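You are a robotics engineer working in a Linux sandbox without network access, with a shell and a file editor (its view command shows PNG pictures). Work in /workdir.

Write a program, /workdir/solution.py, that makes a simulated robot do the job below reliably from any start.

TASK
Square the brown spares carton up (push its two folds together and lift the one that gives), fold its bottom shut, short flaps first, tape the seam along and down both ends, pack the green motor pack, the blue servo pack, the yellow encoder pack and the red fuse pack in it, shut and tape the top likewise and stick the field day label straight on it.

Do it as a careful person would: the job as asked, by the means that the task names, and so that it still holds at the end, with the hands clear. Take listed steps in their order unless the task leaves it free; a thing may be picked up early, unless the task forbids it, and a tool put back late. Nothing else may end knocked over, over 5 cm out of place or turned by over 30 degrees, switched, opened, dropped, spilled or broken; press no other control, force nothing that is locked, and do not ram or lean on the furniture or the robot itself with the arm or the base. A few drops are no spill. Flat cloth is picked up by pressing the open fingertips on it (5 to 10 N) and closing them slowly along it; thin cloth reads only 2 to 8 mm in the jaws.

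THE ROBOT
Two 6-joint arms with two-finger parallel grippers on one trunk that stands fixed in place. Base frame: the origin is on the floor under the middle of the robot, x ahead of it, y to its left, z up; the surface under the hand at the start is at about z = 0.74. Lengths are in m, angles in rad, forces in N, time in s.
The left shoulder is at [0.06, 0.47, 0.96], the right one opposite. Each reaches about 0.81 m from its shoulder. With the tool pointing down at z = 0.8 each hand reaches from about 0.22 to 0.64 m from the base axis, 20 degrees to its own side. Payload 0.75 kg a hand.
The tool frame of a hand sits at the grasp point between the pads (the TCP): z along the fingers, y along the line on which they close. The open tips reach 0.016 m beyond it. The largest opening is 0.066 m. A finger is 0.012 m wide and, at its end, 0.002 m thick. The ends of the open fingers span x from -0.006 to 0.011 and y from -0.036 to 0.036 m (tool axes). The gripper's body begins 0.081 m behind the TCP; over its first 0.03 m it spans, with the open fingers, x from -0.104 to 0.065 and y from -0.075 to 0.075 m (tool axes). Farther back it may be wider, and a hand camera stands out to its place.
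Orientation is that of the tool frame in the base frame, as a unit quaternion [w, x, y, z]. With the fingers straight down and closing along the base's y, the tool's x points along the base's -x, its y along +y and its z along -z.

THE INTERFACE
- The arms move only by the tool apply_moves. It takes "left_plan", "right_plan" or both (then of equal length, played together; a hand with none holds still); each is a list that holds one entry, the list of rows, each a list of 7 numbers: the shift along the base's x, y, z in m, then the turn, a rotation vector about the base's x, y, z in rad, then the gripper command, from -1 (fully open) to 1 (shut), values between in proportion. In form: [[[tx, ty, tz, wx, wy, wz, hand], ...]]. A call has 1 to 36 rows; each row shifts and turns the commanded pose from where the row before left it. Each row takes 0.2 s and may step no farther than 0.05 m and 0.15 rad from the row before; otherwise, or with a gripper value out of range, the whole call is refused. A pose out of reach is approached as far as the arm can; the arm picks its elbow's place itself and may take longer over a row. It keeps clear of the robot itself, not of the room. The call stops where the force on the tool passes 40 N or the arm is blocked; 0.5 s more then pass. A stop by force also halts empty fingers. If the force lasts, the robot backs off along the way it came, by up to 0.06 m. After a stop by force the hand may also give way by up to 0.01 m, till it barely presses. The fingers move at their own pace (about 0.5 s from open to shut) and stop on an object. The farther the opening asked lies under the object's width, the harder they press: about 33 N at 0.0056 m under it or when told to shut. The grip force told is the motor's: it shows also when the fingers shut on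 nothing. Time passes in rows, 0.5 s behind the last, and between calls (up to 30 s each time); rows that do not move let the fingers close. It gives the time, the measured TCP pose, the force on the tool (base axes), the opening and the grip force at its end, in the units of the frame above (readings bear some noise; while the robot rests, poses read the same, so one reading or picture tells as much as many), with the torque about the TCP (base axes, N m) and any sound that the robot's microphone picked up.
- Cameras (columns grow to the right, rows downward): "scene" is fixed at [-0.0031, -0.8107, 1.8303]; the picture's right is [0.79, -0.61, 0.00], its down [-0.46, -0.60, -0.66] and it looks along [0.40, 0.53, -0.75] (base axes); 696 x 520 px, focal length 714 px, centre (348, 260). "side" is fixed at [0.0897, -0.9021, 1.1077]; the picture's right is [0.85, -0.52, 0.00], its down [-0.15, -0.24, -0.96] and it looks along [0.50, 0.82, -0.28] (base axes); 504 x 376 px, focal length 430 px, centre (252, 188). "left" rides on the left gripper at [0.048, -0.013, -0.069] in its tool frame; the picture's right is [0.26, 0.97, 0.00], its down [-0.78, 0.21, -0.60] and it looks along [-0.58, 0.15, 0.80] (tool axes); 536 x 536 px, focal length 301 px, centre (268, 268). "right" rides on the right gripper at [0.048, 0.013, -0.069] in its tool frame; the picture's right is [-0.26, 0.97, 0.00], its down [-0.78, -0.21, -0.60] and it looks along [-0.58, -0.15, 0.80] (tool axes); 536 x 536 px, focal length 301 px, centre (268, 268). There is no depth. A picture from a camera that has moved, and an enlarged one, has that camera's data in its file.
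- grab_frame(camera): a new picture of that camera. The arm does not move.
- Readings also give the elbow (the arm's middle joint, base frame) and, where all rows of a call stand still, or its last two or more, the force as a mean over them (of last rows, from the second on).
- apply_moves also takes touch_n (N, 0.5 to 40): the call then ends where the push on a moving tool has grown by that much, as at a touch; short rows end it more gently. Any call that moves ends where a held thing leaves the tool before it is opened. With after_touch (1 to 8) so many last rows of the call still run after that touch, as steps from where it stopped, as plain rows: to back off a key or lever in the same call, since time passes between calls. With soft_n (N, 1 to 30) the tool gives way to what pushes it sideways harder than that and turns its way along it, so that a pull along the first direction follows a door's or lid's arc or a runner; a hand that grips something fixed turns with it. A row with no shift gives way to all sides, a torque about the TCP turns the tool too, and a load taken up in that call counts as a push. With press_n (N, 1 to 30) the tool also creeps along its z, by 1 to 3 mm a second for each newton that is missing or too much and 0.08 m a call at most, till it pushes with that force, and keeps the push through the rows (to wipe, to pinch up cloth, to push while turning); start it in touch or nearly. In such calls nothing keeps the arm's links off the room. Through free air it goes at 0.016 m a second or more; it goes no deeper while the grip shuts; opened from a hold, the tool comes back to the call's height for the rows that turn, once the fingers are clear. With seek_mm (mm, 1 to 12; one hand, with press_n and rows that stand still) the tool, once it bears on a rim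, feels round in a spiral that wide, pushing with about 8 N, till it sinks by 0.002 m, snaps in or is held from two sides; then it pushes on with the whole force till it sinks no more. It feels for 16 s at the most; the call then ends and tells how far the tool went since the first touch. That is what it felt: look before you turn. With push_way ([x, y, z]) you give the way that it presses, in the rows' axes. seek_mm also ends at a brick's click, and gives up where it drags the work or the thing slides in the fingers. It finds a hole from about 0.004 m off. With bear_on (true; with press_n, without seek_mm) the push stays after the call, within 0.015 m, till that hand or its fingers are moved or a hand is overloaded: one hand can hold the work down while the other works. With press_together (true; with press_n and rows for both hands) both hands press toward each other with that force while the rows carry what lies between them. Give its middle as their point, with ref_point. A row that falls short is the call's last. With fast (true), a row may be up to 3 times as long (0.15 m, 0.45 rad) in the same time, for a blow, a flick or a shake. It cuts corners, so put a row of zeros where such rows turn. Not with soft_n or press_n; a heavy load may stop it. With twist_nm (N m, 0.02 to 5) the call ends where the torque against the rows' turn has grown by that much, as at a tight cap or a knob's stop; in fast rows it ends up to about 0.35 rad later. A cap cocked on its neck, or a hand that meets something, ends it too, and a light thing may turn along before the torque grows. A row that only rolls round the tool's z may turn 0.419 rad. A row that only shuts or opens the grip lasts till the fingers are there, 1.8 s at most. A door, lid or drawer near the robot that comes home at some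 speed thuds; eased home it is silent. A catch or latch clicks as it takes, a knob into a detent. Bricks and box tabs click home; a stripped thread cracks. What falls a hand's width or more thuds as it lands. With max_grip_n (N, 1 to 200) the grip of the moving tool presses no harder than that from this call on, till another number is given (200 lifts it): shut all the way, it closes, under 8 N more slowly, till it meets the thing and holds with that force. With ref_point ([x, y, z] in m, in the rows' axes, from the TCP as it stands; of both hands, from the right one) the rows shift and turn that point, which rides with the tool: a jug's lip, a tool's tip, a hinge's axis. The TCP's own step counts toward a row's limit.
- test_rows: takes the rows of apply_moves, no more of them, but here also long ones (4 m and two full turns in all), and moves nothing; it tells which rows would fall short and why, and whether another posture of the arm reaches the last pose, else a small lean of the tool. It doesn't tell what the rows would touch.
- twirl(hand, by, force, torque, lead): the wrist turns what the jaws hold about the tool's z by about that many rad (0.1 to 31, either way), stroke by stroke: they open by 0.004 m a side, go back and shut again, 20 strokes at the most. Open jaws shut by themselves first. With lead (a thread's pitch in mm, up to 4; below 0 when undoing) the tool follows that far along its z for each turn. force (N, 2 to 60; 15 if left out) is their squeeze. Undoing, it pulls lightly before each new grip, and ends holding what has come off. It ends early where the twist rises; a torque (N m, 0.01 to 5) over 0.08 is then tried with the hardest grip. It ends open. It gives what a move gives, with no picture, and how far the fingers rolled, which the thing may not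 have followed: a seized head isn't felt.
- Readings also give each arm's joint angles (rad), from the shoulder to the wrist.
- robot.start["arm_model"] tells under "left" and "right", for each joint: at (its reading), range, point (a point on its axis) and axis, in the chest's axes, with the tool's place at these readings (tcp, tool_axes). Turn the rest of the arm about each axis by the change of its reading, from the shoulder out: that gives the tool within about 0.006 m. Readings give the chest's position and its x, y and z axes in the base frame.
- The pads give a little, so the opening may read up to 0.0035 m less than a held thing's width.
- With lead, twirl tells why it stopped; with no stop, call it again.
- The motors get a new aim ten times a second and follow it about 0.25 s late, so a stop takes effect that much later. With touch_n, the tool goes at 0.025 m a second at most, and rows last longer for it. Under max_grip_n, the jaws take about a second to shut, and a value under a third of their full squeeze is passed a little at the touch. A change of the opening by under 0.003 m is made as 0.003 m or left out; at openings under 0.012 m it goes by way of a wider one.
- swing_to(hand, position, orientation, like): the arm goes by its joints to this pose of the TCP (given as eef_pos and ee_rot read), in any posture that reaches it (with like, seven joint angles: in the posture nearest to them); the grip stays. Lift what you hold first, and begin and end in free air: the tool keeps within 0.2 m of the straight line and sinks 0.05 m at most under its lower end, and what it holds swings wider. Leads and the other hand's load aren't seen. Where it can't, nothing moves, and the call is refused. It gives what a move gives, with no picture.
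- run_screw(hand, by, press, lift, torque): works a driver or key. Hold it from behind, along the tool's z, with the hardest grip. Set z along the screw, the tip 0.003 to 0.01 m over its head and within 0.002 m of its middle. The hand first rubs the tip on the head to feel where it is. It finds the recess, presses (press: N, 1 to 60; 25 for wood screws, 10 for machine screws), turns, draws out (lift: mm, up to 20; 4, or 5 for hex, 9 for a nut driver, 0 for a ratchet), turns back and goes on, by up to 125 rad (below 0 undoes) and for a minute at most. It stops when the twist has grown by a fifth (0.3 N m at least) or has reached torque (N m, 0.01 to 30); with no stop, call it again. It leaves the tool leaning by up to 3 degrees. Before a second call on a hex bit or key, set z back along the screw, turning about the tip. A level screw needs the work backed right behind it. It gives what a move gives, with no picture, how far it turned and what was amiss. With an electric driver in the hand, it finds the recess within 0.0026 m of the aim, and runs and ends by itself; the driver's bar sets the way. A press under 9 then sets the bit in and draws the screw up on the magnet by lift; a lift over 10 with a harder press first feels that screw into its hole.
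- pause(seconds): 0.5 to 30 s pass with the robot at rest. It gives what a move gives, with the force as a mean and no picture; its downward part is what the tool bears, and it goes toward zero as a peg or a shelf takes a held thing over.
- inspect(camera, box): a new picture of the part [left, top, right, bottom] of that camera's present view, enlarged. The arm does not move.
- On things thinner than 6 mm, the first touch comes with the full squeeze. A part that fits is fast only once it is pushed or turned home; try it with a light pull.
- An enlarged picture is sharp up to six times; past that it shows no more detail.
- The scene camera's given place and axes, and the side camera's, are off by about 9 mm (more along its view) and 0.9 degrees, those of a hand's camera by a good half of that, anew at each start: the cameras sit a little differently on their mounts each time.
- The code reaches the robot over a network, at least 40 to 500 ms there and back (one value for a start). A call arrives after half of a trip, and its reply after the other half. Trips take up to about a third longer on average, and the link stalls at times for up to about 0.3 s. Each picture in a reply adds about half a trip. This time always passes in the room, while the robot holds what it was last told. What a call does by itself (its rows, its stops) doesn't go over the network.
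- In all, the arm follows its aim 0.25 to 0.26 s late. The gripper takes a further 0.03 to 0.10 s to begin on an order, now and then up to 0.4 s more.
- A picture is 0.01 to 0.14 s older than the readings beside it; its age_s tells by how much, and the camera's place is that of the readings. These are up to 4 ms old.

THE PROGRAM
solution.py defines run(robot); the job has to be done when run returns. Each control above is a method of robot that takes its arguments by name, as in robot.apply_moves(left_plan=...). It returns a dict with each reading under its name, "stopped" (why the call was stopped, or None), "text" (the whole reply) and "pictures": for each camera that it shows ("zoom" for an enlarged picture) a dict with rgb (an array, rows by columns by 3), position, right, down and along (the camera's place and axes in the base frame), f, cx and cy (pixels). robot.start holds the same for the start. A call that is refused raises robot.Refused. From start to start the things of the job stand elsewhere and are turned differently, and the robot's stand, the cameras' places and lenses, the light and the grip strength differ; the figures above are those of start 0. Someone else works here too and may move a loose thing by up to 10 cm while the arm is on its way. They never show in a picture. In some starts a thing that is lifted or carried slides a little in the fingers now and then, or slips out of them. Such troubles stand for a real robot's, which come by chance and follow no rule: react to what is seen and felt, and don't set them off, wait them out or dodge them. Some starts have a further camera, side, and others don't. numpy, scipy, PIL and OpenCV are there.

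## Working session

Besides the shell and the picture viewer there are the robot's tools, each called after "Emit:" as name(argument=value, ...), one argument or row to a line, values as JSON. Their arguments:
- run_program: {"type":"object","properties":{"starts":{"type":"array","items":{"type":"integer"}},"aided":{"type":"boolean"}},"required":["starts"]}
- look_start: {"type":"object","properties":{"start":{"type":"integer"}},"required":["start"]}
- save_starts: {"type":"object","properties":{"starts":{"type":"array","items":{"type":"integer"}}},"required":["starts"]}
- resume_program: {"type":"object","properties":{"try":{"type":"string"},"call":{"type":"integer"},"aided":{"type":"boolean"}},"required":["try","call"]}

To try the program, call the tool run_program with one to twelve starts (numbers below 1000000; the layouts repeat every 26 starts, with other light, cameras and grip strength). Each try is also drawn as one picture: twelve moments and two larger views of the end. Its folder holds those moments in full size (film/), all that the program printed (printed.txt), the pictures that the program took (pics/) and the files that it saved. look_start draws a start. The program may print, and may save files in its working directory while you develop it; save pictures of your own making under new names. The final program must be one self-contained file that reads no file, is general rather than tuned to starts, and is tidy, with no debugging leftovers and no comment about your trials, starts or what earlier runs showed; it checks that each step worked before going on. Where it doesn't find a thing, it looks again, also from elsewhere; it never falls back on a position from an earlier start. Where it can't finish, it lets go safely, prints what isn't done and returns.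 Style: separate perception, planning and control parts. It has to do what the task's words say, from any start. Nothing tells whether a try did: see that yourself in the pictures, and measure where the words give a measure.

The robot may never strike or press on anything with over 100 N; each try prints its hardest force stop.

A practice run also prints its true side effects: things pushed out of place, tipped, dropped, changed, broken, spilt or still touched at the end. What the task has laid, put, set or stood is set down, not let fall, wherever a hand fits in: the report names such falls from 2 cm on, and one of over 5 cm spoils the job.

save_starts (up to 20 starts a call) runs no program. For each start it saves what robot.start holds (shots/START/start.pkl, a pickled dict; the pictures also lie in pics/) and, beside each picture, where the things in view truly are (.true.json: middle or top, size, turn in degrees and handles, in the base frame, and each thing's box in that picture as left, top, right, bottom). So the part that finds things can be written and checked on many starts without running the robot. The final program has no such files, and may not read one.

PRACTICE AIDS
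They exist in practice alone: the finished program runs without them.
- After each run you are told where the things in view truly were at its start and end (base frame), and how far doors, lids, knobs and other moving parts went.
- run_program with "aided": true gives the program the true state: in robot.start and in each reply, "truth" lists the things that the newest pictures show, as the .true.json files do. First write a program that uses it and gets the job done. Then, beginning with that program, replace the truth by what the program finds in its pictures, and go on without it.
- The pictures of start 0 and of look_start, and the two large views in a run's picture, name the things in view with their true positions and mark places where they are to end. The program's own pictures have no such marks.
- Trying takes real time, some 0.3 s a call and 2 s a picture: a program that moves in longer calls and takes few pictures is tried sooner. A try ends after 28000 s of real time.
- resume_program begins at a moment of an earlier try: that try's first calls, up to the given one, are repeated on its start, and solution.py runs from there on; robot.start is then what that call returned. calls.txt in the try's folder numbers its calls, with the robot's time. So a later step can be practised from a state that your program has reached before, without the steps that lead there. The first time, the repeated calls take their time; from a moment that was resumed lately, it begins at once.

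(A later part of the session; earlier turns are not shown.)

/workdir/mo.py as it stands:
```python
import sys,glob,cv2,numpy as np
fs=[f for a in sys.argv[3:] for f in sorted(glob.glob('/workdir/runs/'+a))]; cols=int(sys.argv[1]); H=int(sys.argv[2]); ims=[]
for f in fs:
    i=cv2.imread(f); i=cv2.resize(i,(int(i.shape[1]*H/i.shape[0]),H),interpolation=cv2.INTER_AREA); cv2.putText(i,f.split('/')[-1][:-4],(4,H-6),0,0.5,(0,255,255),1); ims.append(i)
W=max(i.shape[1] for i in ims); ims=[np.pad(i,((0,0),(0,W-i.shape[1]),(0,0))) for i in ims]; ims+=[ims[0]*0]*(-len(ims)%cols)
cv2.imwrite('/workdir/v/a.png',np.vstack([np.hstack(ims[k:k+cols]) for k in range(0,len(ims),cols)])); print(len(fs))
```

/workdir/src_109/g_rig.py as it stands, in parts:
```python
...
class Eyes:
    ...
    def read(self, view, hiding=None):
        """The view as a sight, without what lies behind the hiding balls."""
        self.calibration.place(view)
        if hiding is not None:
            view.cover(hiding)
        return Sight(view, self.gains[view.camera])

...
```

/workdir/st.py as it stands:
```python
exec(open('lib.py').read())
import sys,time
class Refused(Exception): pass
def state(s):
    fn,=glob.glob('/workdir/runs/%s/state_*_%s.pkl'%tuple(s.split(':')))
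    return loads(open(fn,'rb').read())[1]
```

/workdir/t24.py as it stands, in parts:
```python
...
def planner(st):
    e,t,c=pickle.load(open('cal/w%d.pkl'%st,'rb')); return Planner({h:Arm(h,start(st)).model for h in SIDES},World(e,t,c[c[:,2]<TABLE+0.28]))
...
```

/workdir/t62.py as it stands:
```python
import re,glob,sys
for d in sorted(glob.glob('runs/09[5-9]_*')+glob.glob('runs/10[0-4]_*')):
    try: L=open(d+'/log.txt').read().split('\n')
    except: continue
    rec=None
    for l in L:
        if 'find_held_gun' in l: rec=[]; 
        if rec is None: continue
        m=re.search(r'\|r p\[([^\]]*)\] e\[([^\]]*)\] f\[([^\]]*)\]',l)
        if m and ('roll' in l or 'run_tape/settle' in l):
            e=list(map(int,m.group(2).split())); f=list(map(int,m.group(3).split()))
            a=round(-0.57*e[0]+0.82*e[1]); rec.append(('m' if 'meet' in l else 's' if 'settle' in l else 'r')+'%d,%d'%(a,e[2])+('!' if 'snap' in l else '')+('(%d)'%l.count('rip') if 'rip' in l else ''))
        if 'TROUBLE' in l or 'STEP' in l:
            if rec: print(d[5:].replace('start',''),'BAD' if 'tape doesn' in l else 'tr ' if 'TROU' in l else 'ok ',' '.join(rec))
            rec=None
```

View /workdir/v/a.png

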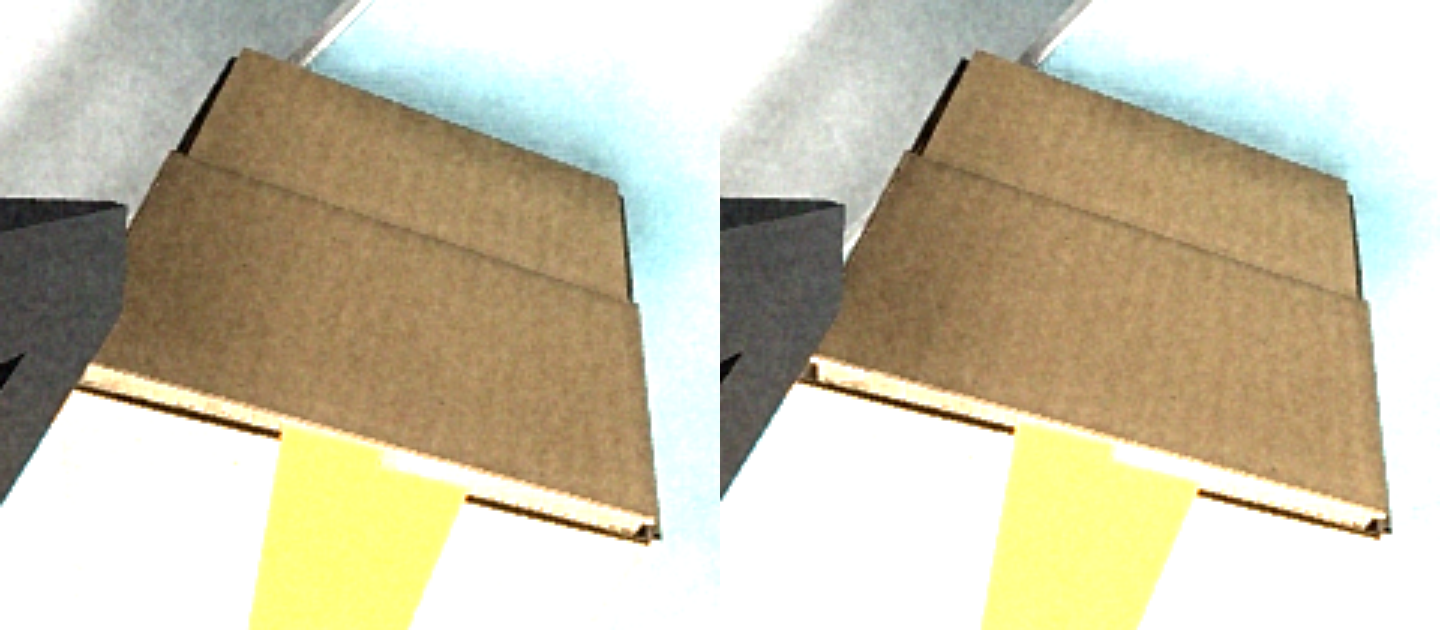

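```bash
cd /workdir; awk '/find_held_gun/{c++} c==1||c==2' runs/109_start55/log.txt | grep -v grab_ | cut -c1-260 | head -75
```

```text
# find_held_gun  (0.463 -0.273 -48.2) up0 z[ 0.5 -0.7  0.5] 0.2s 
399 apply [('r', 1)] t=642.2 begin/travel/swing |r p[ 0.439 -0.248  1.141] e[2 2 6] f[ 2  0 -7] g22
400 apply [('l', 3)] t=643.6 attempt/tape/run_tape |l p[ 0.351 -0.126  0.988] e[-4 -2  3] f[0 0 2] g66
401 apply [('l', 5)] t=645.4 attempt/tape/run_tape |l p[ 0.353 -0.122  0.937] e[-1  2  2] f[ 0  0 22] g66
402 apply [('r', 9)] t=647.9 tape/run_tape/reach |r p[ 0.446 -0.259  1.053] e[1 3 5] f[ 0  0 -2] g22
403 apply [('r', 1)] t=649.0 run_tape/reach/settle |r p[ 0.445 -0.261  1.048] e[0 0 1] f[ 1  1 -3] g22
404 apply [('r', 3)] t=650.5 g/meet/roll |r p[ 0.435 -0.245  1.048] e[0 1 0] f[ 0 -7 -5] g23
405 apply [('r', 2)] t=651.6 g/meet/roll |r p[ 0.431 -0.241  1.048] e[ 1 -1  1] f[ 0 -8 -6] g23
406 apply [('r', 1)] t=652.6 g/meet/roll |r p[ 0.429 -0.238  1.049] e[ 2 -2  1] f[ 1 -8 -5] g24
# met carton(0.372 -0.156 33.4) inv [90. 90. 70. 70.] [ 0.6 -7.5 -4.7]
407 apply [('r', 32)] t=659.7 tape/run_tape/roll |r p[ 0.37  -0.15   1.095] e[  3  -4 -10] f[-1 -4  2] g23 || heard: rip, rip, rip
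408 apply [('l', 5)] t=661.5 attempt/tape/run_tape |l p[ 0.351 -0.117  0.966] e[ 2 -1  1] f[ 2 -3 -2] g66
409 apply [('l', 1)] t=662.8 tape/run_tape/set_jaws |l p[ 0.35  -0.116  0.966] e[ 2 -1  1] f[ 1  0 -2] g0
410 apply [('l', 12)] t=666.0 attempt/tape/run_tape |l p[ 0.388 -0.072  0.935] e[1 2 1] f[ 0  0 19] g0
411 apply [('r', 30)] t=672.8 tape/run_tape/roll |r p[0.241 0.046 1.042] e[-1  2 -8] f[ 0 -7 -2] g23 || heard: rip, rip, rip, rip, rip
412 apply [('r', 19)] t=677.3 tape/run_tape/roll |r p[0.218 0.081 1.018] e[0 0 8] f[ 0  0 -2] g22
413 apply [('r', 1)] t=678.3 tape/run_tape/settle |r p[0.217 0.081 1.012] e[-1  0  1] f[ 0  1 -2] g22
414 apply [('r', 2)] t=679.4 g/meet/roll |r p[0.235 0.068 1.   ] e[ 12  -7 -10] f[ 0 11 -5] g22
415 apply [('r', 3)] t=680.7 g/meet/roll |r p[0.234 0.059 1.001] e[  3  -2 -10] f[-2 11 -6] g23
416 apply [('r', 1)] t=681.7 g/meet/roll |r p[0.241 0.051 1.001] e[  6  -5 -10] f[-1  9 -6] g24
# met carton(0.390 -0.183 33.4) inv [90. 90. 70. 70.] [-1.1  8.9 -5.6]
417 apply [('r', 26)] t=687.6 tape/run_tape/roll |r p[ 0.272 -0.009  1.034] e[-9  4  8] f[-3 11  0] g25
418 apply [('r', 5)] t=689.4 tape/run_tape/roll |r p[ 0.28  -0.022  1.042] e[-10   6  12] f[-4 12  3] g25
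419 apply [('r', 5)] t=691.1 tape/run_tape/roll |r p[ 0.292 -0.038  1.052] e[-9  6 19] f[-5 12  7] g26
420 apply [('r', 18)] t=695.4 tape/run_tape/roll |r p[0.267 0.007 1.038] e[0 0 6] f[ 0 -6 -4] g24
421 apply [('l', 8)] t=698.0 attempt/tape/run_tape |l p[ 0.39  -0.073  1.015] e[ 3  1 -4] f[ 0  0 -2] g0
422 apply [('r', 19)] t=702.5 tape/run_tape/roll |r p[ 0.442 -0.255  1.157] e[2 1 5] f[ 4  4 -2] g24 || heard: snap
423 apply [('r', 9)] t=705.2 return_gun/travel/swing |r p[ 0.445 -0.331  0.993] e[2 2 1] f[ 0  0 -2] g24
424 apply [('r', 6)] t=707.3 return_gun/travel/swing |r p[ 0.448 -0.411  0.954] e[2 1 1] f[ 1  1 -1] g24
425 apply [('r', 7)] t=709.4 return_gun/travel/swing |r p[ 0.443 -0.49   0.849] e[-1  2 -1] f[-1  0 -3] g24
426 apply [('r', 3)] t=710.8 travel/swing/swing |r p[ 0.439 -0.576  0.851] e[ 1 -2  1] f[-3  0 -2] g24
427 swing {'hand': 'right'} t=712.2 travel/swing/jump |r p[ 0.461 -0.489  0.857] e[23 85  7] f[ 1  0 -5] g24
428 apply [('r', 3)] t=713.5 return_gun/travel/swing |r p[ 0.447 -0.573  0.854] e[ 1 -1  4] f[-3  1 -2] g24
429 apply [('r', 5)] t=715.2 return_gun/travel/swing |r p[ 0.455 -0.655  0.838] e[1 0 3] f[-4  2 -3] g24
430 apply [('r', 6)] t=717.2 return_gun/travel/swing |r p[ 0.448 -0.731  0.825] e[ 1 -1  4] f[-3  3 -2] g24
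431 apply [('r', 1)] t=718.1 tape/return_gun/reach |r p[ 0.448 -0.731  0.825] e[0 0 3] f[-2  3 -3] g24
432 apply [('r', 1)] t=719.0 return_gun/reach/settle |r p[ 0.449 -0.73   0.824] e[2 0 2] f[-1  0 -2] g24
433 apply [('r', 7)] t=721.2 attempt/tape/return_gun |r p[ 0.449 -0.731  0.77 ] e[1 0 4] f[-2  2 -2] g24
434 apply [('r', 1)] t=722.3 attempt/tape/return_gun |r p[ 0.445 -0.73   0.762] e[-2  0 -2] f[ 2 -1  1] g24
435 apply [('r', 1)] t=723.4 tape/return_gun/set_jaws |r p[ 0.445 -0.73   0.762] e[-3  0 -2] f[-1 -1  4] g52
436 apply [('r', 9)] t=725.9 attempt/tape/return_gun |r p[ 0.446 -0.731  0.935] e[-1  0 -1] f[-1  0 -3] g52
437 apply [('l', 9)] t=728.5 begin/travel/swing |l p[0.275 0.044 1.082] e[ 0  0 -2] f[ 3 -4  1] g0
438 apply [('l', 1)] t=730.2 begin/travel/set_jaws |l p[0.275 0.047 1.082] e[ 1  2 -2] f[ 2 -2  0] g66
440 apply [('r', 18)] t=734.9 begin/travel/swing |r p[ 0.254 -0.3    1.161] e[-2  0  1] f[ 0  0 -3] g52
441 apply [('r', 1)] t=736.0 begin/travel/set_jaws |r p[ 0.254 -0.3    1.161] e[-2 -1  1] f[ 0  1 -2] g66
# find_carton  carton(0.380 -0.168 33.6) inv [90. 90. 90. 90.] 0.1s TRUE in [0.385, -0.165, 0.911] y-56.0 tNone bb=90 bt=0 bw=92 fb=90 lb=93 lt=0 lw=87 rb=93 rw=87
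443 apply [('l', 2)] t=737.7 begin/travel/swing |l p[0.259 0.016 1.022] e[ 0  1 -1] f[-2  5 -2] g66
# TROUBLE the tape doesn't run all along the seam and down both ends
446 swing {'hand': 'left'} t=739.3 take_over/take_over/jump |l p[0.259 0.016 1.022] e[ 1  1 -1] f[-1  1 -1] g66
447 swing {'hand': 'right'} t=740.2 take_over/take_over/jump |r p[ 0.254 -0.301  1.163] e[-2 -1  3] f[0 0 0] g66
448 apply [('r', 15)] t=744.2 begin/travel/swing |r p[ 0.385 -0.741  1.061] e[-2 -3 -2] f[-4  3 -3] g66
450 apply [('r', 6)] t=746.6 begin/travel/swing |r p[ 0.397 -0.647  0.971] e[ 1  1 -1] f[ 4 -2  1] g66
# find_gun  (0.488 -0.714 -2.5) up1 z[0. 1. 0.] 0.3s 
452 apply [('r', 6)] t=749.3 begin/travel/swing |r p[ 0.449 -0.73   0.93 ] e[-1  1 -1] f[ 1 -1  2] g66
453 apply [('r', 1)] t=750.4 begin/travel/set_jaws |r p[ 0.45  -0.73   0.929] e[ 0  1 -2] f[1 0 2] g52
456 apply [('r', 4)] t=752.7 tape/take_gun/reach |r p[ 0.449 -0.731  0.815] e[-1  0 -1] f[ 1 -2  2] g52
457 apply [('r', 6)] t=754.6 attempt/tape/take_gun |r p[ 0.45  -0.732  0.763] e[ 0 -2  2] f[-4  3  5] g52
458 apply [('r', 1)] t=756.3 tape/take_gun/set_jaws |r p[ 0.452 -0.733  0.763] e[ 2 -2  2] f[-3  2  6] g22
459 apply [('r', 4)] t=757.8 attempt/tape/take_gun |r p[ 0.451 -0.732  0.815] e[ 1 -1 -1] f[ 0  0 -8] g22
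460 apply [('l', 10)] t=760.6 rest/travel/swing |l p[0.329 0.36  1.061] e[-1  0  1] f[ 2 -1  2] g66
461 apply [('r', 6)] t=762.6 begin/travel/swing |r p[ 0.454 -0.651  0.956] e[3 0 3] f[ 4 -3 -5] g22
462 apply [('r', 7)] t=764.8 begin/travel/swing |r p[ 0.467 -0.574  0.842] e[4 0 2] f[ 0  0 -3] g22
463 apply [('r', 3)] t=766.1 travel/swing/swing |r p[ 0.477 -0.485  0.844] e[2 2 0] f[ 5 -1 -6] g22
464 swing {'hand': 'right'} t=767.5 travel/swing/jump |r p[ 0.467 -0.574  0.846] e[ -8 -87   2] f[ 0  0 -5] g22
465 apply [('r', 3)] t=768.9 begin/travel/swing |r p[ 0.471 -0.483  0.844] e[2 3 1] f[ 4  1 -6] g22
466 apply [('r', 7)] t=771.0 begin/travel/swing |r p[ 0.451 -0.405  0.957] e[2 1 3] f[ 4  1 -4] g22
467 apply [('r', 6)] t=772.9 begin/travel/swing |r p[ 0.448 -0.325  0.976] e[1 1 3] f[-2 -3 -6] g22
468 apply [('r', 8)] t=775.3 begin/travel/swing |r p[ 0.445 -0.246  1.139] e[0 0 5] f[ 2  0 -7] g22
469 apply [('l', 12)] t=778.5 begin/travel/swing |l p[ 0.351 -0.125  1.058] e[-4 -1  3] f[-3  4 -1] g66
# find_held_gun  (0.463 -0.275 -47.6) up0 z[ 0.5 -0.7  0.5] 0.2s 
474 apply [('r', 1)] t=781.1 begin/travel/swing |r p[ 0.439 -0.248  1.14 ] e[1 1 5] f[ 2  0 -7] g22
475 apply [('l', 3)] t=782.6 attempt/tape/run_tape |l p[ 0.35  -0.123  0.987] e[-4  1  2] f[-1  0  1] g66
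476 apply [('l', 5)] t=784.4 attempt/tape/run_tape |l p[ 0.349 -0.123  0.937] e[-6  1  2] f[ 0  1 23] g66
477 apply [('r', 9)] t=787.0 tape/run_tape/reach |r p[ 0.447 -0.258  1.054] e[2 3 6] f[ 0  0 -2] g22
478 apply [('r', 1)] t=787.9 run_tape/reach/settle |r p[ 0.445 -0.26   1.048] e[-1  0  0] f[ 0  1 -3] g22
```

```bash
cd /workdir; sed -i "s#glob.glob('runs/09\[5-9\]_\*')+glob.glob('runs/10\[0-4\]_\*')#glob.glob(sys.argv[1])#" t62.py; python3 t62.py 'runs/109_*'
```

```text
109_52 ok  m-6,-3 m-2,-2 r-6,-8(2) r-2,-3(5) r-1,10 s1,-2 m-2,-11(1) m1,-10 r1,0!(1) r1,7 r-3,5
109_52 ok  m-3,-2 r-3,-7(3) r-1,-7(5) r0,5 s0,3 m-4,-9(1) m-1,-8 r4,2!(1) r-1,8 r-1,2
109_53 ok  m-8,-1 m-1,-1 m-4,-1 r-7,-10(3) r-1,-5(5) r0,8 s1,1 m-2,-10(1) m0,-9 r3,3!(1) r-1,7 r0,6
109_53 ok  m-4,-1(1) r-4,-8(3) r0,-4(5) r-1,10 s-1,-3 m-3,-12(1) m1,-11 r8,1!(2) r-1,8 r-1,4
109_54 ok  m-4,2 r-8,-7(3) r-1,-5(5) r0,9 s-1,0 m1,-10(1) r7,2!(1) r-2,8 r-2,7
109_54 ok  m-4,-2 r-5,-5(3) r-1,-4(5) r0,8 s-1,0 m-6,-8 m-1,-8(1) r0,3! r-1,8 r-2,5
109_55 BAD m1,0 m-1,1 m-3,1 r-5,-10(3) r2,-8(5) r0,8 s1,1 m-13,-10 m-3,-10 m-8,-10 r8,8 r11,12 r10,19 r0,6 r0,5!
109_55 BAD m0,0 m-2,0 m-3,-1 r-5,-10(3) r-1,-7(4) r-1,9(1) s0,-1 m-11,-11 m-3,-11 m-3,-10 r5,5 r8,10 r6,17 r-2,4 r-1,5!
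109_55 BAD m-1,3 m-3,2 m-3,2 r-5,-8(3) r1,-5(5) r-1,7 s0,1 m-9,-10 m-3,-8 m-5,-8 r5,7! r-2,7 r0,5
109_55 BAD m-1,0 m-3,0 m-3,0 r-5,-10(3) r2,-7(5) r-1,9 s0,-2 m-12,-9 m-4,-11 m-3,-10 r4,7! r-1,6 r-1,7
109_55 BAD m-1,1 m-1,1 m-3,1 r-5,-9(4) r2,-7(5) r0,8 s0,2 m-10,-9 m-2,-9 m-5,-9 r7,6 r10,12 r9,19 r0,4 r0,6!
109_56 ok  m-5,-1 r-7,-9(3) r-2,-3(5) r0,9 s-1,-1 m-1,-10(1) m2,-9 r4,0!(1) r-2,7 r-1,2
109_56 ok  m-6,-2 r-2,-6(3) r-2,-2(4) r-1,10 s1,-1 m0,-9(1) r1,1!(3) r-2,8 r0,5
109_57 ok  m-6,-2 m-3,-2 r-6,-4(3) r-2,-2(4) r-1,7(1) s0,1 m1,-7(1) r2,2!(1) r1,8 r0,8
109_57 tr  m-5,-5 r-1,-4(3) r0,-2(5) r-1,8 s1,0 m1,-9(1) r4,2!(3) r1,9 r0,5
109_57 ok  m-5,-3 r1,-5(3) r-1,-3(5) r-1,8 s1,2 m0,-8(1) r4,-1!(3) r-1,7 r-1,2
109_59 ok  m-4,-1 r-7,-11(3) r-1,-7(5) r-1,11 s0,-1 m-2,-9(1) m0,-11 r2,2! r-1,6 r-1,6
109_60 ok  m-4,0 r-5,-7(3) r-3,-2(5) r-1,6 s0,1 m-2,-7(1) m1,-8(1) r4,0!(1) r0,6 r-1,5
109_60 ok  m-5,3 r-2,-4(3) r-1,-5(4) r0,7 s0,1 m-2,-9(1) m1,-9 r3,0!(2) r0,7 r0,3
```

```bash
cd /workdir; ls runs/109_start55/state_05* ; awk '/STEP 2/{c=1} c' runs/109_start61/log.txt | grep -v "grab_\|travel/swing\|swing/jump\|set_jaws" | cut -c1-250 | head -90
```

```text
runs/109_start55/state_05_348.pkl
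runs/109_start55/state_05_352.pkl
runs/109_start55/state_05_374.pkl
runs/109_start55/state_05_384.pkl
runs/109_start55/state_05_451.pkl
runs/109_start55/state_05_459.pkl
runs/109_start55/state_05_526.pkl
runs/109_start55/state_05_535.pkl
runs/109_start55/state_05_600.pkl
runs/109_start55/state_05_609.pkl
runs/109_start55/state_05_674.pkl
runs/109_start55/state_05_682.pkl
# STEP 2 squaring the carton up 162
# find_sleeve  sleeve(0.384 -0.170 -77.3) 4 0.1s TRUE in [0.339, -0.183, 0.818] y-78.0 tNone bb=0 bw=178 fb=0 ft=0 lb=0 lt=0 lw=2 rb=0 rw=2
174 apply [('l', 3), ('r', 3)] t=272.6 attempt/square/raise_walls |l p[ 0.358 -0.032  0.77 ] e[ 2 -1  2] f[-2  2  2] g0 |r p[ 0.451 -0.456  0.77 ] e[ 0 -1  2] f[-2  1  1] g0
175 apply [('l', 3), ('r', 3)] t=273.9 attempt/square/raise_walls |l p[ 0.358 -0.033  0.757] e[ 2 -2  5] f[-5  9 12] g0 |r p[ 0.452 -0.457  0.756] e[ 1 -2  4] f[-8  0 13] g0
176 apply [('l', 1)] t=274.8 attempt/square/raise_walls |l p[ 0.357 -0.032  0.758] e[ 1 -1 -3] f[ 2 -4 -3] g0
177 apply [('l', 2), ('r', 2)] t=275.9 square/raise_walls/reach |l p[ 0.36  -0.048  0.76 ] e[ 1 -1  1] f[-3  3  2] g0 |r p[ 0.45  -0.448  0.761] e[ 0  0 -1] f[ 4 -1 -3] g0
178 apply [('l', 1)] t=276.9 raise_walls/reach/settle |l p[ 0.358 -0.046  0.759] e[-1  0  0] f[0 0 1] g0
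179 apply [('r', 4)] t=278.4 attempt/square/raise_walls |r p[ 0.445 -0.43   0.761] e[ 0 -4 -1] f[ 4 -5  0] g0
180 apply [('l', 1), ('r', 1)] t=279.2 square/raise_walls/push |l p[ 0.36  -0.046  0.76 ] e[1 0 1] f[-1  5 -1] g0 |r p[ 0.445 -0.431  0.763] e[ 0 -1  1] f[-2 -3  1] g0
181 apply [('l', 25), ('r', 25)] t=285.0 square/raise_walls/push |l p[ 0.375 -0.036  0.758] e[16 11 -1] f[-1 14  5] g0 |r p[ 0.437 -0.413  0.834] e[-4 -5  1] f[  5 -16   1] g0
182 apply [('l', 13), ('r', 13)] t=288.4 square/raise_walls/push |l p[ 0.362 -0.043  0.758] e[ 3  4 -1] f[1 0 6] g0 |r p[ 0.445 -0.425  0.761] e[ 0  4 -1] f[-1  3  2] g0
# TROUBLE the fold doesn't give
184 apply [('l', 19)] t=293.2 rec/recover/withdraw |l p[ 0.36  -0.027  1.027] e[ 1  0 -2] f[ 0  0 -2] g0
185 apply [('r', 19)] t=297.7 rec/recover/withdraw |r p[ 0.451 -0.45   1.029] e[ 1 -2  0] f[ 0  0 -1] g0
186 swing {'hand': 'left'} t=298.6 take_over/take_over/jump |l p[ 0.36  -0.026  1.028] e[ 2  1 -1] f[-1  2 -1] g0
187 swing {'hand': 'right'} t=299.5 take_over/take_over/jump |r p[ 0.451 -0.45   1.029] e[ 1 -2  0] f[0 0 0] g0
# find_sleeve  sleeve(0.407 -0.216 -79.9) 4 0.2s TRUE in [0.36, -0.225, 0.818] y-81.0 tNone bb=0 bw=178 fb=0 ft=0 lb=0 lt=0 lw=2 rb=0
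198 apply [('r', 3)] t=313.7 attempt/square/make_room |r p[ 0.42  -0.29   0.779] e[-1 -1  1] f[0 0 2] g30
199 apply [('r', 11)] t=316.7 attempt/square/make_room |r p[ 0.411 -0.245  0.773] e[10 -5  8] f[ 0 -7 22] g30
200 apply [('r', 6)] t=318.6 attempt/square/make_room |r p[ 0.4   -0.24   0.855] e[-1  0  0] f[ 1 -1 -3] g30
# find_sleeve  sleeve(0.390 -0.163 -79.6) 4 0.1s TRUE in [0.346, -0.174, 0.818] y-81.0 tNone bb=0 bw=178 fb=0 ft=0 lb=0 lt=0 lw=2 rb=0 rw=2
213 apply [('l', 3), ('r', 3)] t=334.3 attempt/square/raise_walls |l p[ 0.37  -0.023  0.768] e[3 0 1] f[-3  2  3] g0 |r p[ 0.448 -0.452  0.768] e[ 2 -2  0] f[-3  1  2] g0
214 apply [('l', 3), ('r', 3)] t=335.6 attempt/square/raise_walls |l p[ 0.369 -0.023  0.757] e[2 0 5] f[-6  9 13] g0 |r p[ 0.447 -0.453  0.756] e[ 2 -3  4] f[-9  0 16] g0
215 apply [('l', 1)] t=336.8 attempt/square/raise_walls |l p[ 0.369 -0.023  0.761] e[ 2 -1  0] f[ 2 -4 -4] g0
216 apply [('l', 2), ('r', 2)] t=337.9 square/raise_walls/reach |l p[ 0.369 -0.038  0.761] e[-1  0  2] f[-3  3  1] g0 |r p[ 0.443 -0.442  0.762] e[-2  1 -2] f[ 3 -1 -4] g0
217 apply [('l', 1), ('r', 1)] t=338.9 raise_walls/reach/settle |l p[ 0.371 -0.039  0.759] e[ 1 -1  0] f[-2  2  3] g0 |r p[ 0.444 -0.445  0.764] e[ 0 -1  0] f[ 0  0 -2] g0
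218 apply [('r', 4)] t=340.4 attempt/square/raise_walls |r p[ 0.44  -0.425  0.764] e[-1 -4  0] f[ 4 -4 -1] g0
219 apply [('l', 1), ('r', 1)] t=341.3 square/raise_walls/push |l p[ 0.375 -0.038  0.759] e[5 1 0] f[ 1  2 -1] g0 |r p[ 0.442 -0.425  0.767] e[ 1 -1  3] f[-2 -2  2] g0
220 apply [('l', 25), ('r', 25)] t=347.0 square/raise_walls/push |l p[ 0.386 -0.031  0.758] e[16  7 -1] f[2 8 0] g0 |r p[ 0.432 -0.397  0.838] e[-5  5  3] f[ 3 -9  1] g0
221 apply [('l', 18), ('r', 18)] t=351.3 square/raise_walls/push |l p[ 0.384 -0.032  0.758] e[14  7 -1] f[2 2 3] g0 |r p[ 0.415 -0.271  0.916] e[1 2 4] f[-2 -3  0] g0
222 apply [('r', 4)] t=352.8 square/raise_walls/press_top_fold |r p[ 0.415 -0.271  0.913] e[2 2 2] f[ 3 -1 19] g0
223 apply [('l', 8)] t=355.1 attempt/square/raise_walls |l p[0.345 0.104 0.896] e[ 1  1 -1] f[ 4 -2 -2] g0
224 apply [('r', 11)] t=358.1 attempt/square/raise_walls |r p[ 0.394 -0.171  0.869] e[ 0 -1  0] f[-4 -7 15] g0
225 pause {'seconds': 8} t=366.7 square/raise_walls/pause |l p[0.342 0.106 0.896] e[-2  2 -1] f[ 2 -2 -2] g0 |r p[ 0.394 -0.17   0.869] e[0 0 0] f[-4 -5 14] g0
226 apply [('r', 21)] t=371.6 attempt/square/raise_walls |r p[ 0.415 -0.279  0.989] e[ 1 -1 -2] f[ 1  1 -4] g0
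# find_sleeve  sleeve(0.336 -0.275 -63.2) 53 0.2s TRUE in [0.276, -0.307, 0.912] y-95.0 tNone bb=-1 bt=0 bw=96 fb=1 lt=0 lw=83 rb=0 rt=0 rw=83
# TROUBLE the carton doesn't stay square
234 swing {'hand': 'left'} t=385.7 take_over/take_over/jump |l p[0.291 0.03  1.047] e[1 1 1] f[ 2 -3  1] g66
235 swing {'hand': 'right'} t=387.1 take_over/take_over/jump |r p[ 0.262 -0.285  1.084] e[1 0 3] f[0 0 2] g0
# find_sleeve  sleeve(0.247 -0.428 -4.5) 78 0.1s TRUE in [0.235, -0.391, 0.911] y-118.0 tNone bb=-3 bt=0 bw=92 fb=1 ft=0 lw=87 rb=0 rt=0 rw=87
# TROUBLE a move of the left arm is out of reach
241 apply [('l', 5)] t=393.3 rec/recover/withdraw |l p[ 0.26  -0.068  1.03 ] e[ 0  0 -3] f[-2  4 -3] g66
242 swing {'hand': 'left'} t=394.8 take_over/take_over/jump |l p[ 0.26  -0.068  1.03 ] e[ 0  0 -3] f[ 1 -4  1] g66
243 swing {'hand': 'right'} t=396.3 take_over/take_over/jump |r p[ 0.201 -0.401  1.072] e[ 1 -4  6] f[-1 -2  3] g1
# find_sleeve  sleeve(0.318 -0.485 -20.0) 74 0.1s TRUE in [0.305, -0.441, 0.819] y-105.0 tNone bb=-1 bt=0 bw=103 fb=0 lb=-1 lt=0 lw=77 rb=0 rw=77
# TROUBLE a move of the left arm is out of reach
249 swing {'hand': 'left'} t=401.4 take_over/take_over/jump |l p[ 0.179 -0.059  1.089] e[-1  1  0] f[ 0 -2  1] g66
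250 swing {'hand': 'right'} t=402.3 take_over/take_over/jump |r p[ 0.093 -0.373  1.08 ] e[-2 -1  0] f[ 0 -1  0] g66
# find_sleeve  sleeve(0.331 -0.468 -14.3) 78 0.1s TRUE in [0.305, -0.441, 0.819] y-105.0 tNone bb=-1 bt=0 bw=103 fb=0 lb=-1 lw=77 rb=0 rt=0 rw=77
# TROUBLE a move of the left arm is out of reach
254 swing {'hand': 'left'} t=405.5 take_over/take_over/jump |l p[ 0.179 -0.059  1.089] e[1 0 1] f[ 2 -4  2] g66
255 swing {'hand': 'right'} t=406.4 take_over/take_over/jump |r p[ 0.16  -0.477  1.079] e[-1  1  1] f[0 0 0] g66
```

```bash
cd /workdir; cat t25.py | head -30; grep -n "def likely_places" -A32 src/d_see.py; sed -n '/^6[4-9] /,/^8[3-5] /p' runs/109_start58/log.txt | cut -c1-200
```

```text
exec(open('lib.py').read())
import sys
ims=[]
for fn in sys.argv[1:]:
    f,=glob.glob('runs/%s/f_%03d_*.pkl'%(fn.split(':')[0],int(fn.split(':')[1])))[-1:]
    V,a,r=loads(open(f,'rb').read())
    for v,g in V:
        im=(255*(v.rgb/255.)**0.75).astype(np.uint8)
        if r is not None:
            for p in r.pieces()+([r.roll()] if isinstance(r,Gun) else []):
                cv2.polylines(im,[cv2.convexHull(v.project(p).round().astype(np.int32))],True,(255,0,255),1)
        cv2.putText(im,fn.split(':')[1]+v.camera,(5,20),0,0.7,(255,255,0),2); ims.append(cv2.resize(im,(int(im.shape[1]*400/im.shape[0]),400),interpolation=cv2.INTER_AREA))
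out(ims,cols=min(len(ims),4))
168:def likely_places(sights, colour, size, height, count=3, step=0.004):
169-    """Where a rectangle of this colour may lie at a height over the table: the best (x, y, yaw)."""
170-    area, half_x, half_y = WORK_AREA
171-    points = grid(area.shifted(Z * height), half_x, half_y, step)
172-    mean, shown = seen_from_above(sights, points, lambda s: s.evidence(colour))
173-    mean = (mean * shown / (shown + 0.5)).astype(np.float32)
174-    near = np.minimum(*(np.hypot(points[..., 0] - 0.06, points[..., 1] - y) for y in (0.47, -0.47))) < 0.76
175-    half = step * round((norm(size[:2]) / 2 + 0.015) / step)
176-    cells = grid(Pose(), half, half, step)
177-    yaws, scores = np.radians(np.arange(-90, 90, 7.5)), []
178-    for yaw in yaws:
179-        distance = Block(flat_pose(0, 0, 0, yaw), (size[0], size[1], 1)).distance(cells)
180-        inside, ring = distance < 0, (distance > 0.005) & (distance < 0.015)
181-        scores.append(cv2.filter2D(mean, -1, inside / inside.sum())
182-                      - 0.7 * cv2.filter2D(np.maximum(mean, 0), -1, ring / ring.sum()))
183-    score, turned, places = np.max(scores, 0) * near * (points[..., 0] < 0.7), np.argmax(scores, 0), []
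184-    while len(places) < count and score.max() > 0.1:
185-        cell = np.unravel_index(score.argmax(), score.shape)
186-        places.append((*points[cell][:2], yaws[turned[cell]]))
187-        score[np.linalg.norm(points - points[cell], axis=2) < 0.7 * size[0]] = 0
188-    return places
189-
190-
191-# ======================================================================
192-# Perception: the things. Each finder returns None where the pictures don't show its thing.
193-# ======================================================================
194-
195-
196-def find_pack(sights, name, levels=(TABLE,)):
197-    """The pack as a block that lies at one of these levels, on whichever face; the block's x is its longer side."""
198-    a, b, c = PACKS[name]
199-    found = []
200-    for level in levels:
64 grab_ {'camera': 'left'} t=123.1 put/sights/view
# find_pack yellow block(0.302 0.297 145.5) h0.038 0.2s 
65 apply [('l', 11)] t=126.7 begin/travel/swing |l p[ 0.329 -0.045  0.869] e[-1  0  2] f[-4  6  0] g57
66 apply [('l', 1)] t=128.2 begin/travel/set_jaws |l p[ 0.33  -0.045  0.868] e[-1 -1  1] f[ 2 -4  0] g66
67 grab_ {'camera': 'left'} t=128.2 stays/sights/view
# find_pack green block(0.319 -0.067 63.1) h0.040 0.2s 
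68 apply [('l', 1)] t=129.7 begin/travel/swing |l p[ 0.33  -0.045  0.868] e[-1 -2  1] f[ 2 -5  0] g66
69 apply [('l', 2)] t=130.8 park/take/reach |l p[ 0.322 -0.06   0.813] e[-1 -2  4] f[-3  5  1] g66
70 apply [('l', 1)] t=131.7 take/reach/settle |l p[ 0.324 -0.058  0.81 ] e[1 0 1] f[ 0 -2  2] g66
71 apply [('l', 3)] t=133.0 make_room/park/take |l p[ 0.321 -0.065  0.78 ] e[ 1  1 -1] f[-4  5  2] g66
72 apply [('l', 1)] t=134.7 park/take/set_jaws |l p[ 0.321 -0.065  0.78 ] e[2 0 0] f[0 0 4] g41
73 apply [('l', 5)] t=136.5 make_room/park/take |l p[ 0.331 -0.041  0.859] e[ 0  2 -7] f[ 3 -4 -5] g41
74 apply [('l', 23)] t=143.2 lower/travel/swing |l p[0.392 0.35  0.863] e[-2  0 -3] f[ 3 -2 -3] g41
75 apply [('l', 3)] t=144.5 put/lower/reach |l p[0.409 0.344 0.807] e[-1  0 -1] f[-2  2  0] g41
76 apply [('l', 1)] t=145.4 lower/reach/settle |l p[0.409 0.344 0.807] e[ 0  0 -2] f[ 3 -1 -5] g41
77 apply [('l', 4)] t=146.9 park/put/lower |l p[0.416 0.341 0.779] e[-1  0 -1] f[-3  0  0] g41
78 apply [('l', 1)] t=147.8 park/put/lower |l p[0.418 0.341 0.78 ] e[ 0  0 -1] f[ 0  0 -4] g41
79 apply [('l', 1)] t=148.9 put/lower/set_jaws |l p[0.419 0.34  0.782] e[ 2 -1  2] f[ 0  0 -3] g52
80 apply [('l', 5)] t=150.6 park/put/lower |l p[0.393 0.35  0.865] e[-1  0 -1] f[ 2 -1 -2] g52
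81 grab_ {'camera': 'left'} t=150.6 put/sights/view
# find_pack green block(0.801 0.163 -153.0) h0.040 0.3s 
82 apply [('l', 9)] t=153.9 begin/travel/swing |l p[0.441 0.061 0.856] e[-2 -2  1] f[-3  3  0] g52
83 apply [('l', 1)] t=155.8 begin/travel/set_jaws |l p[0.442 0.061 0.857] e[-2 -2  1] f[ 2 -1  0] g66
```

```bash
cd /workdir; ls runs/109_start61/ | tr '\n' ' '; python3 t25.py 109_start61:231 109_start58:81; cp v/a.png v/b.png; python3 mo.py 3 420 "109_start61/s_*fail.png"
```

```text
calls.txt f_051_find_pack.pkl f_064_find_pack.pkl f_067_find_pack.pkl f_081_find_pack.pkl f_084_find_pack.pkl f_098_find_pack.pkl f_100_find_pack.pkl f_115_find_pack.pkl f_119_find_pack.pkl f_133_find_pack.pkl f_146_find_sleeve.pkl f_162_find_sleeve.pkl f_166_find_sleeve.pkl f_193_find_sleeve.pkl f_205_find_sleeve.pkl f_232_find_sleeve.pkl f_239_find_sleeve.pkl f_247_find_sleeve.pkl f_252_find_sleeve.pkl film film.png log.txt pics printed.txt s_183_fail.png s_233_fail.png s_240_fail.png s_248_fail.png s_253_fail.png solution.py state_00_0.pkl state_01_115.pkl state_01_133.pkl state_01_146.pkl state_01_48.pkl state_01_64.pkl state_01_81.pkl state_01_98.pkl state_02_162.pkl state_02_166.pkl state_02_193.pkl state_02_205.pkl state_02_239.pkl state_02_247.pkl state_02_252.pkl 5Traceback (most recent call last):
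  File "/workdir/t25.py", line 5, in <module>
    f,=glob.glob('runs/%s/f_%03d_*.pkl'%(fn.split(':')[0],int(fn.split(':')[1])))[-1:]
    ^^
ValueError: not enough values to unpack (expected 1, got 0)
```

View /workdir/v/a.png

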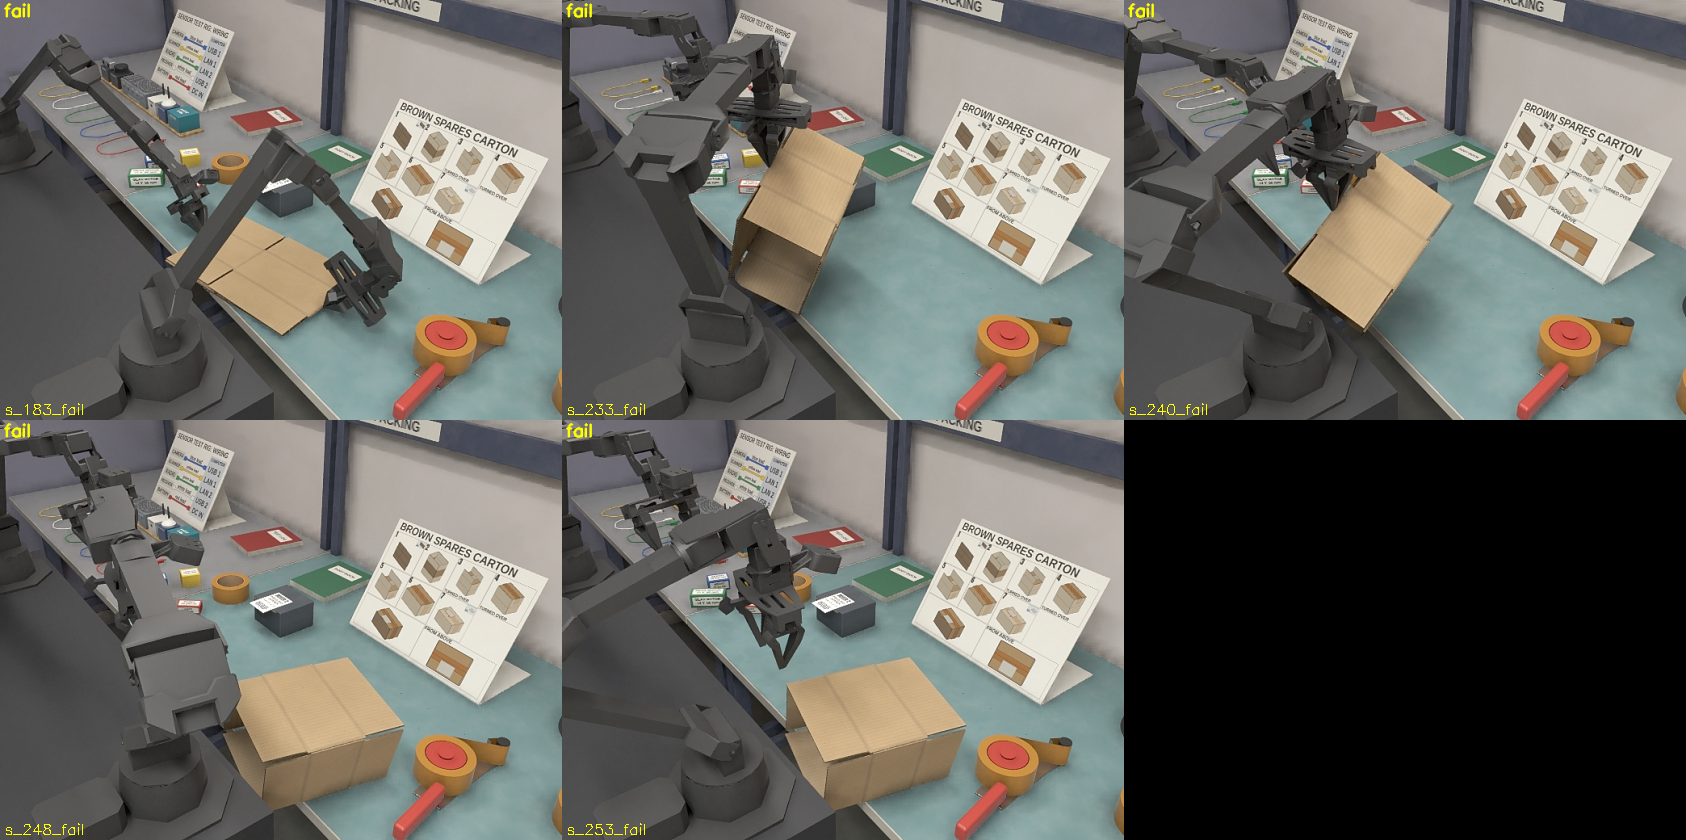

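```bash
cd /workdir; sed -n '/^226 /,/^24[0-3] /p' runs/109_start61/log.txt | cut -c1-200 | head -22; python3 t25.py 109_start61:205 109_start61:232 109_start58:81; python3 -c "
exec(open('st.py').read()); J=state('109_start61:205'); print(J.planner.world.edge)"; ls runs/109_start61/film
```

```text
226 apply [('r', 21)] t=371.6 attempt/square/raise_walls |r p[ 0.415 -0.279  0.989] e[ 1 -1 -2] f[ 1  1 -4] g0
227 apply [('l', 12)] t=374.8 begin/travel/swing |l p[0.289 0.031 1.046] e[ 0  2 -1] f[-2  5 -2] g0
228 apply [('l', 1)] t=376.1 begin/travel/set_jaws |l p[0.29  0.031 1.047] e[0 2 1] f[-2  4 -3] g66
229 grab_ {'camera': 'left'} t=376.1 look/sights/view
230 apply [('r', 6)] t=378.4 begin/travel/swing |r p[ 0.264 -0.284  1.085] e[3 1 4] f[4 4 2] g0
231 apply [('r', 1)] t=384.1 begin/travel/set_jaws |r p[ 0.262 -0.285  1.084] e[1 0 3] f[4 3 2] g0
232 grab_ {'camera': 'right'} t=384.1 look/sights/view
# find_sleeve  sleeve(0.336 -0.275 -63.2) 53 0.2s TRUE in [0.276, -0.307, 0.912] y-95.0 tNone bb=-1 bt=0 bw=96 fb=1 lt=0 lw=83 rb=0 rt=0 rw=83
# TROUBLE the carton doesn't stay square
233 grab_ {'camera': 'scene'} t=384.1 attempt/rec/snap
234 swing {'hand': 'left'} t=385.7 take_over/take_over/jump |l p[0.291 0.03  1.047] e[1 1 1] f[ 2 -3  1] g66
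235 swing {'hand': 'right'} t=387.1 take_over/take_over/jump |r p[ 0.262 -0.285  1.084] e[1 0 3] f[0 0 2] g0
236 apply [('l', 3)] t=388.5 begin/travel/swing |l p[ 0.263 -0.076  0.991] e[-3  0  1] f[-2  4 -2] g66
237 grab_ {'camera': 'left'} t=388.5 look/sights/view
238 apply [('r', 4)] t=390.3 begin/travel/swing |r p[ 0.203 -0.398  1.073] e[ 3 -1  7] f[ 5 -1  7] g1
239 grab_ {'camera': 'right'} t=390.3 look/sights/view
# find_sleeve  sleeve(0.247 -0.428 -4.5) 78 0.1s TRUE in [0.235, -0.391, 0.911] y-118.0 tNone bb=-3 bt=0 bw=92 fb=1 ft=0 lw=87 rb=0 rt=0 rw=87
# TROUBLE a move of the left arm is out of reach
240 grab_ {'camera': 'scene'} t=390.3 attempt/rec/snap
0.2840000000000001
00_0s.png
01_27s.png
02_52s.png
03_101s.png
04_127s.png
05_160s.png
06_198s.png
07_234s.png
08_288s.png
09_331s.png
10_385s.png
11_406s.png
```

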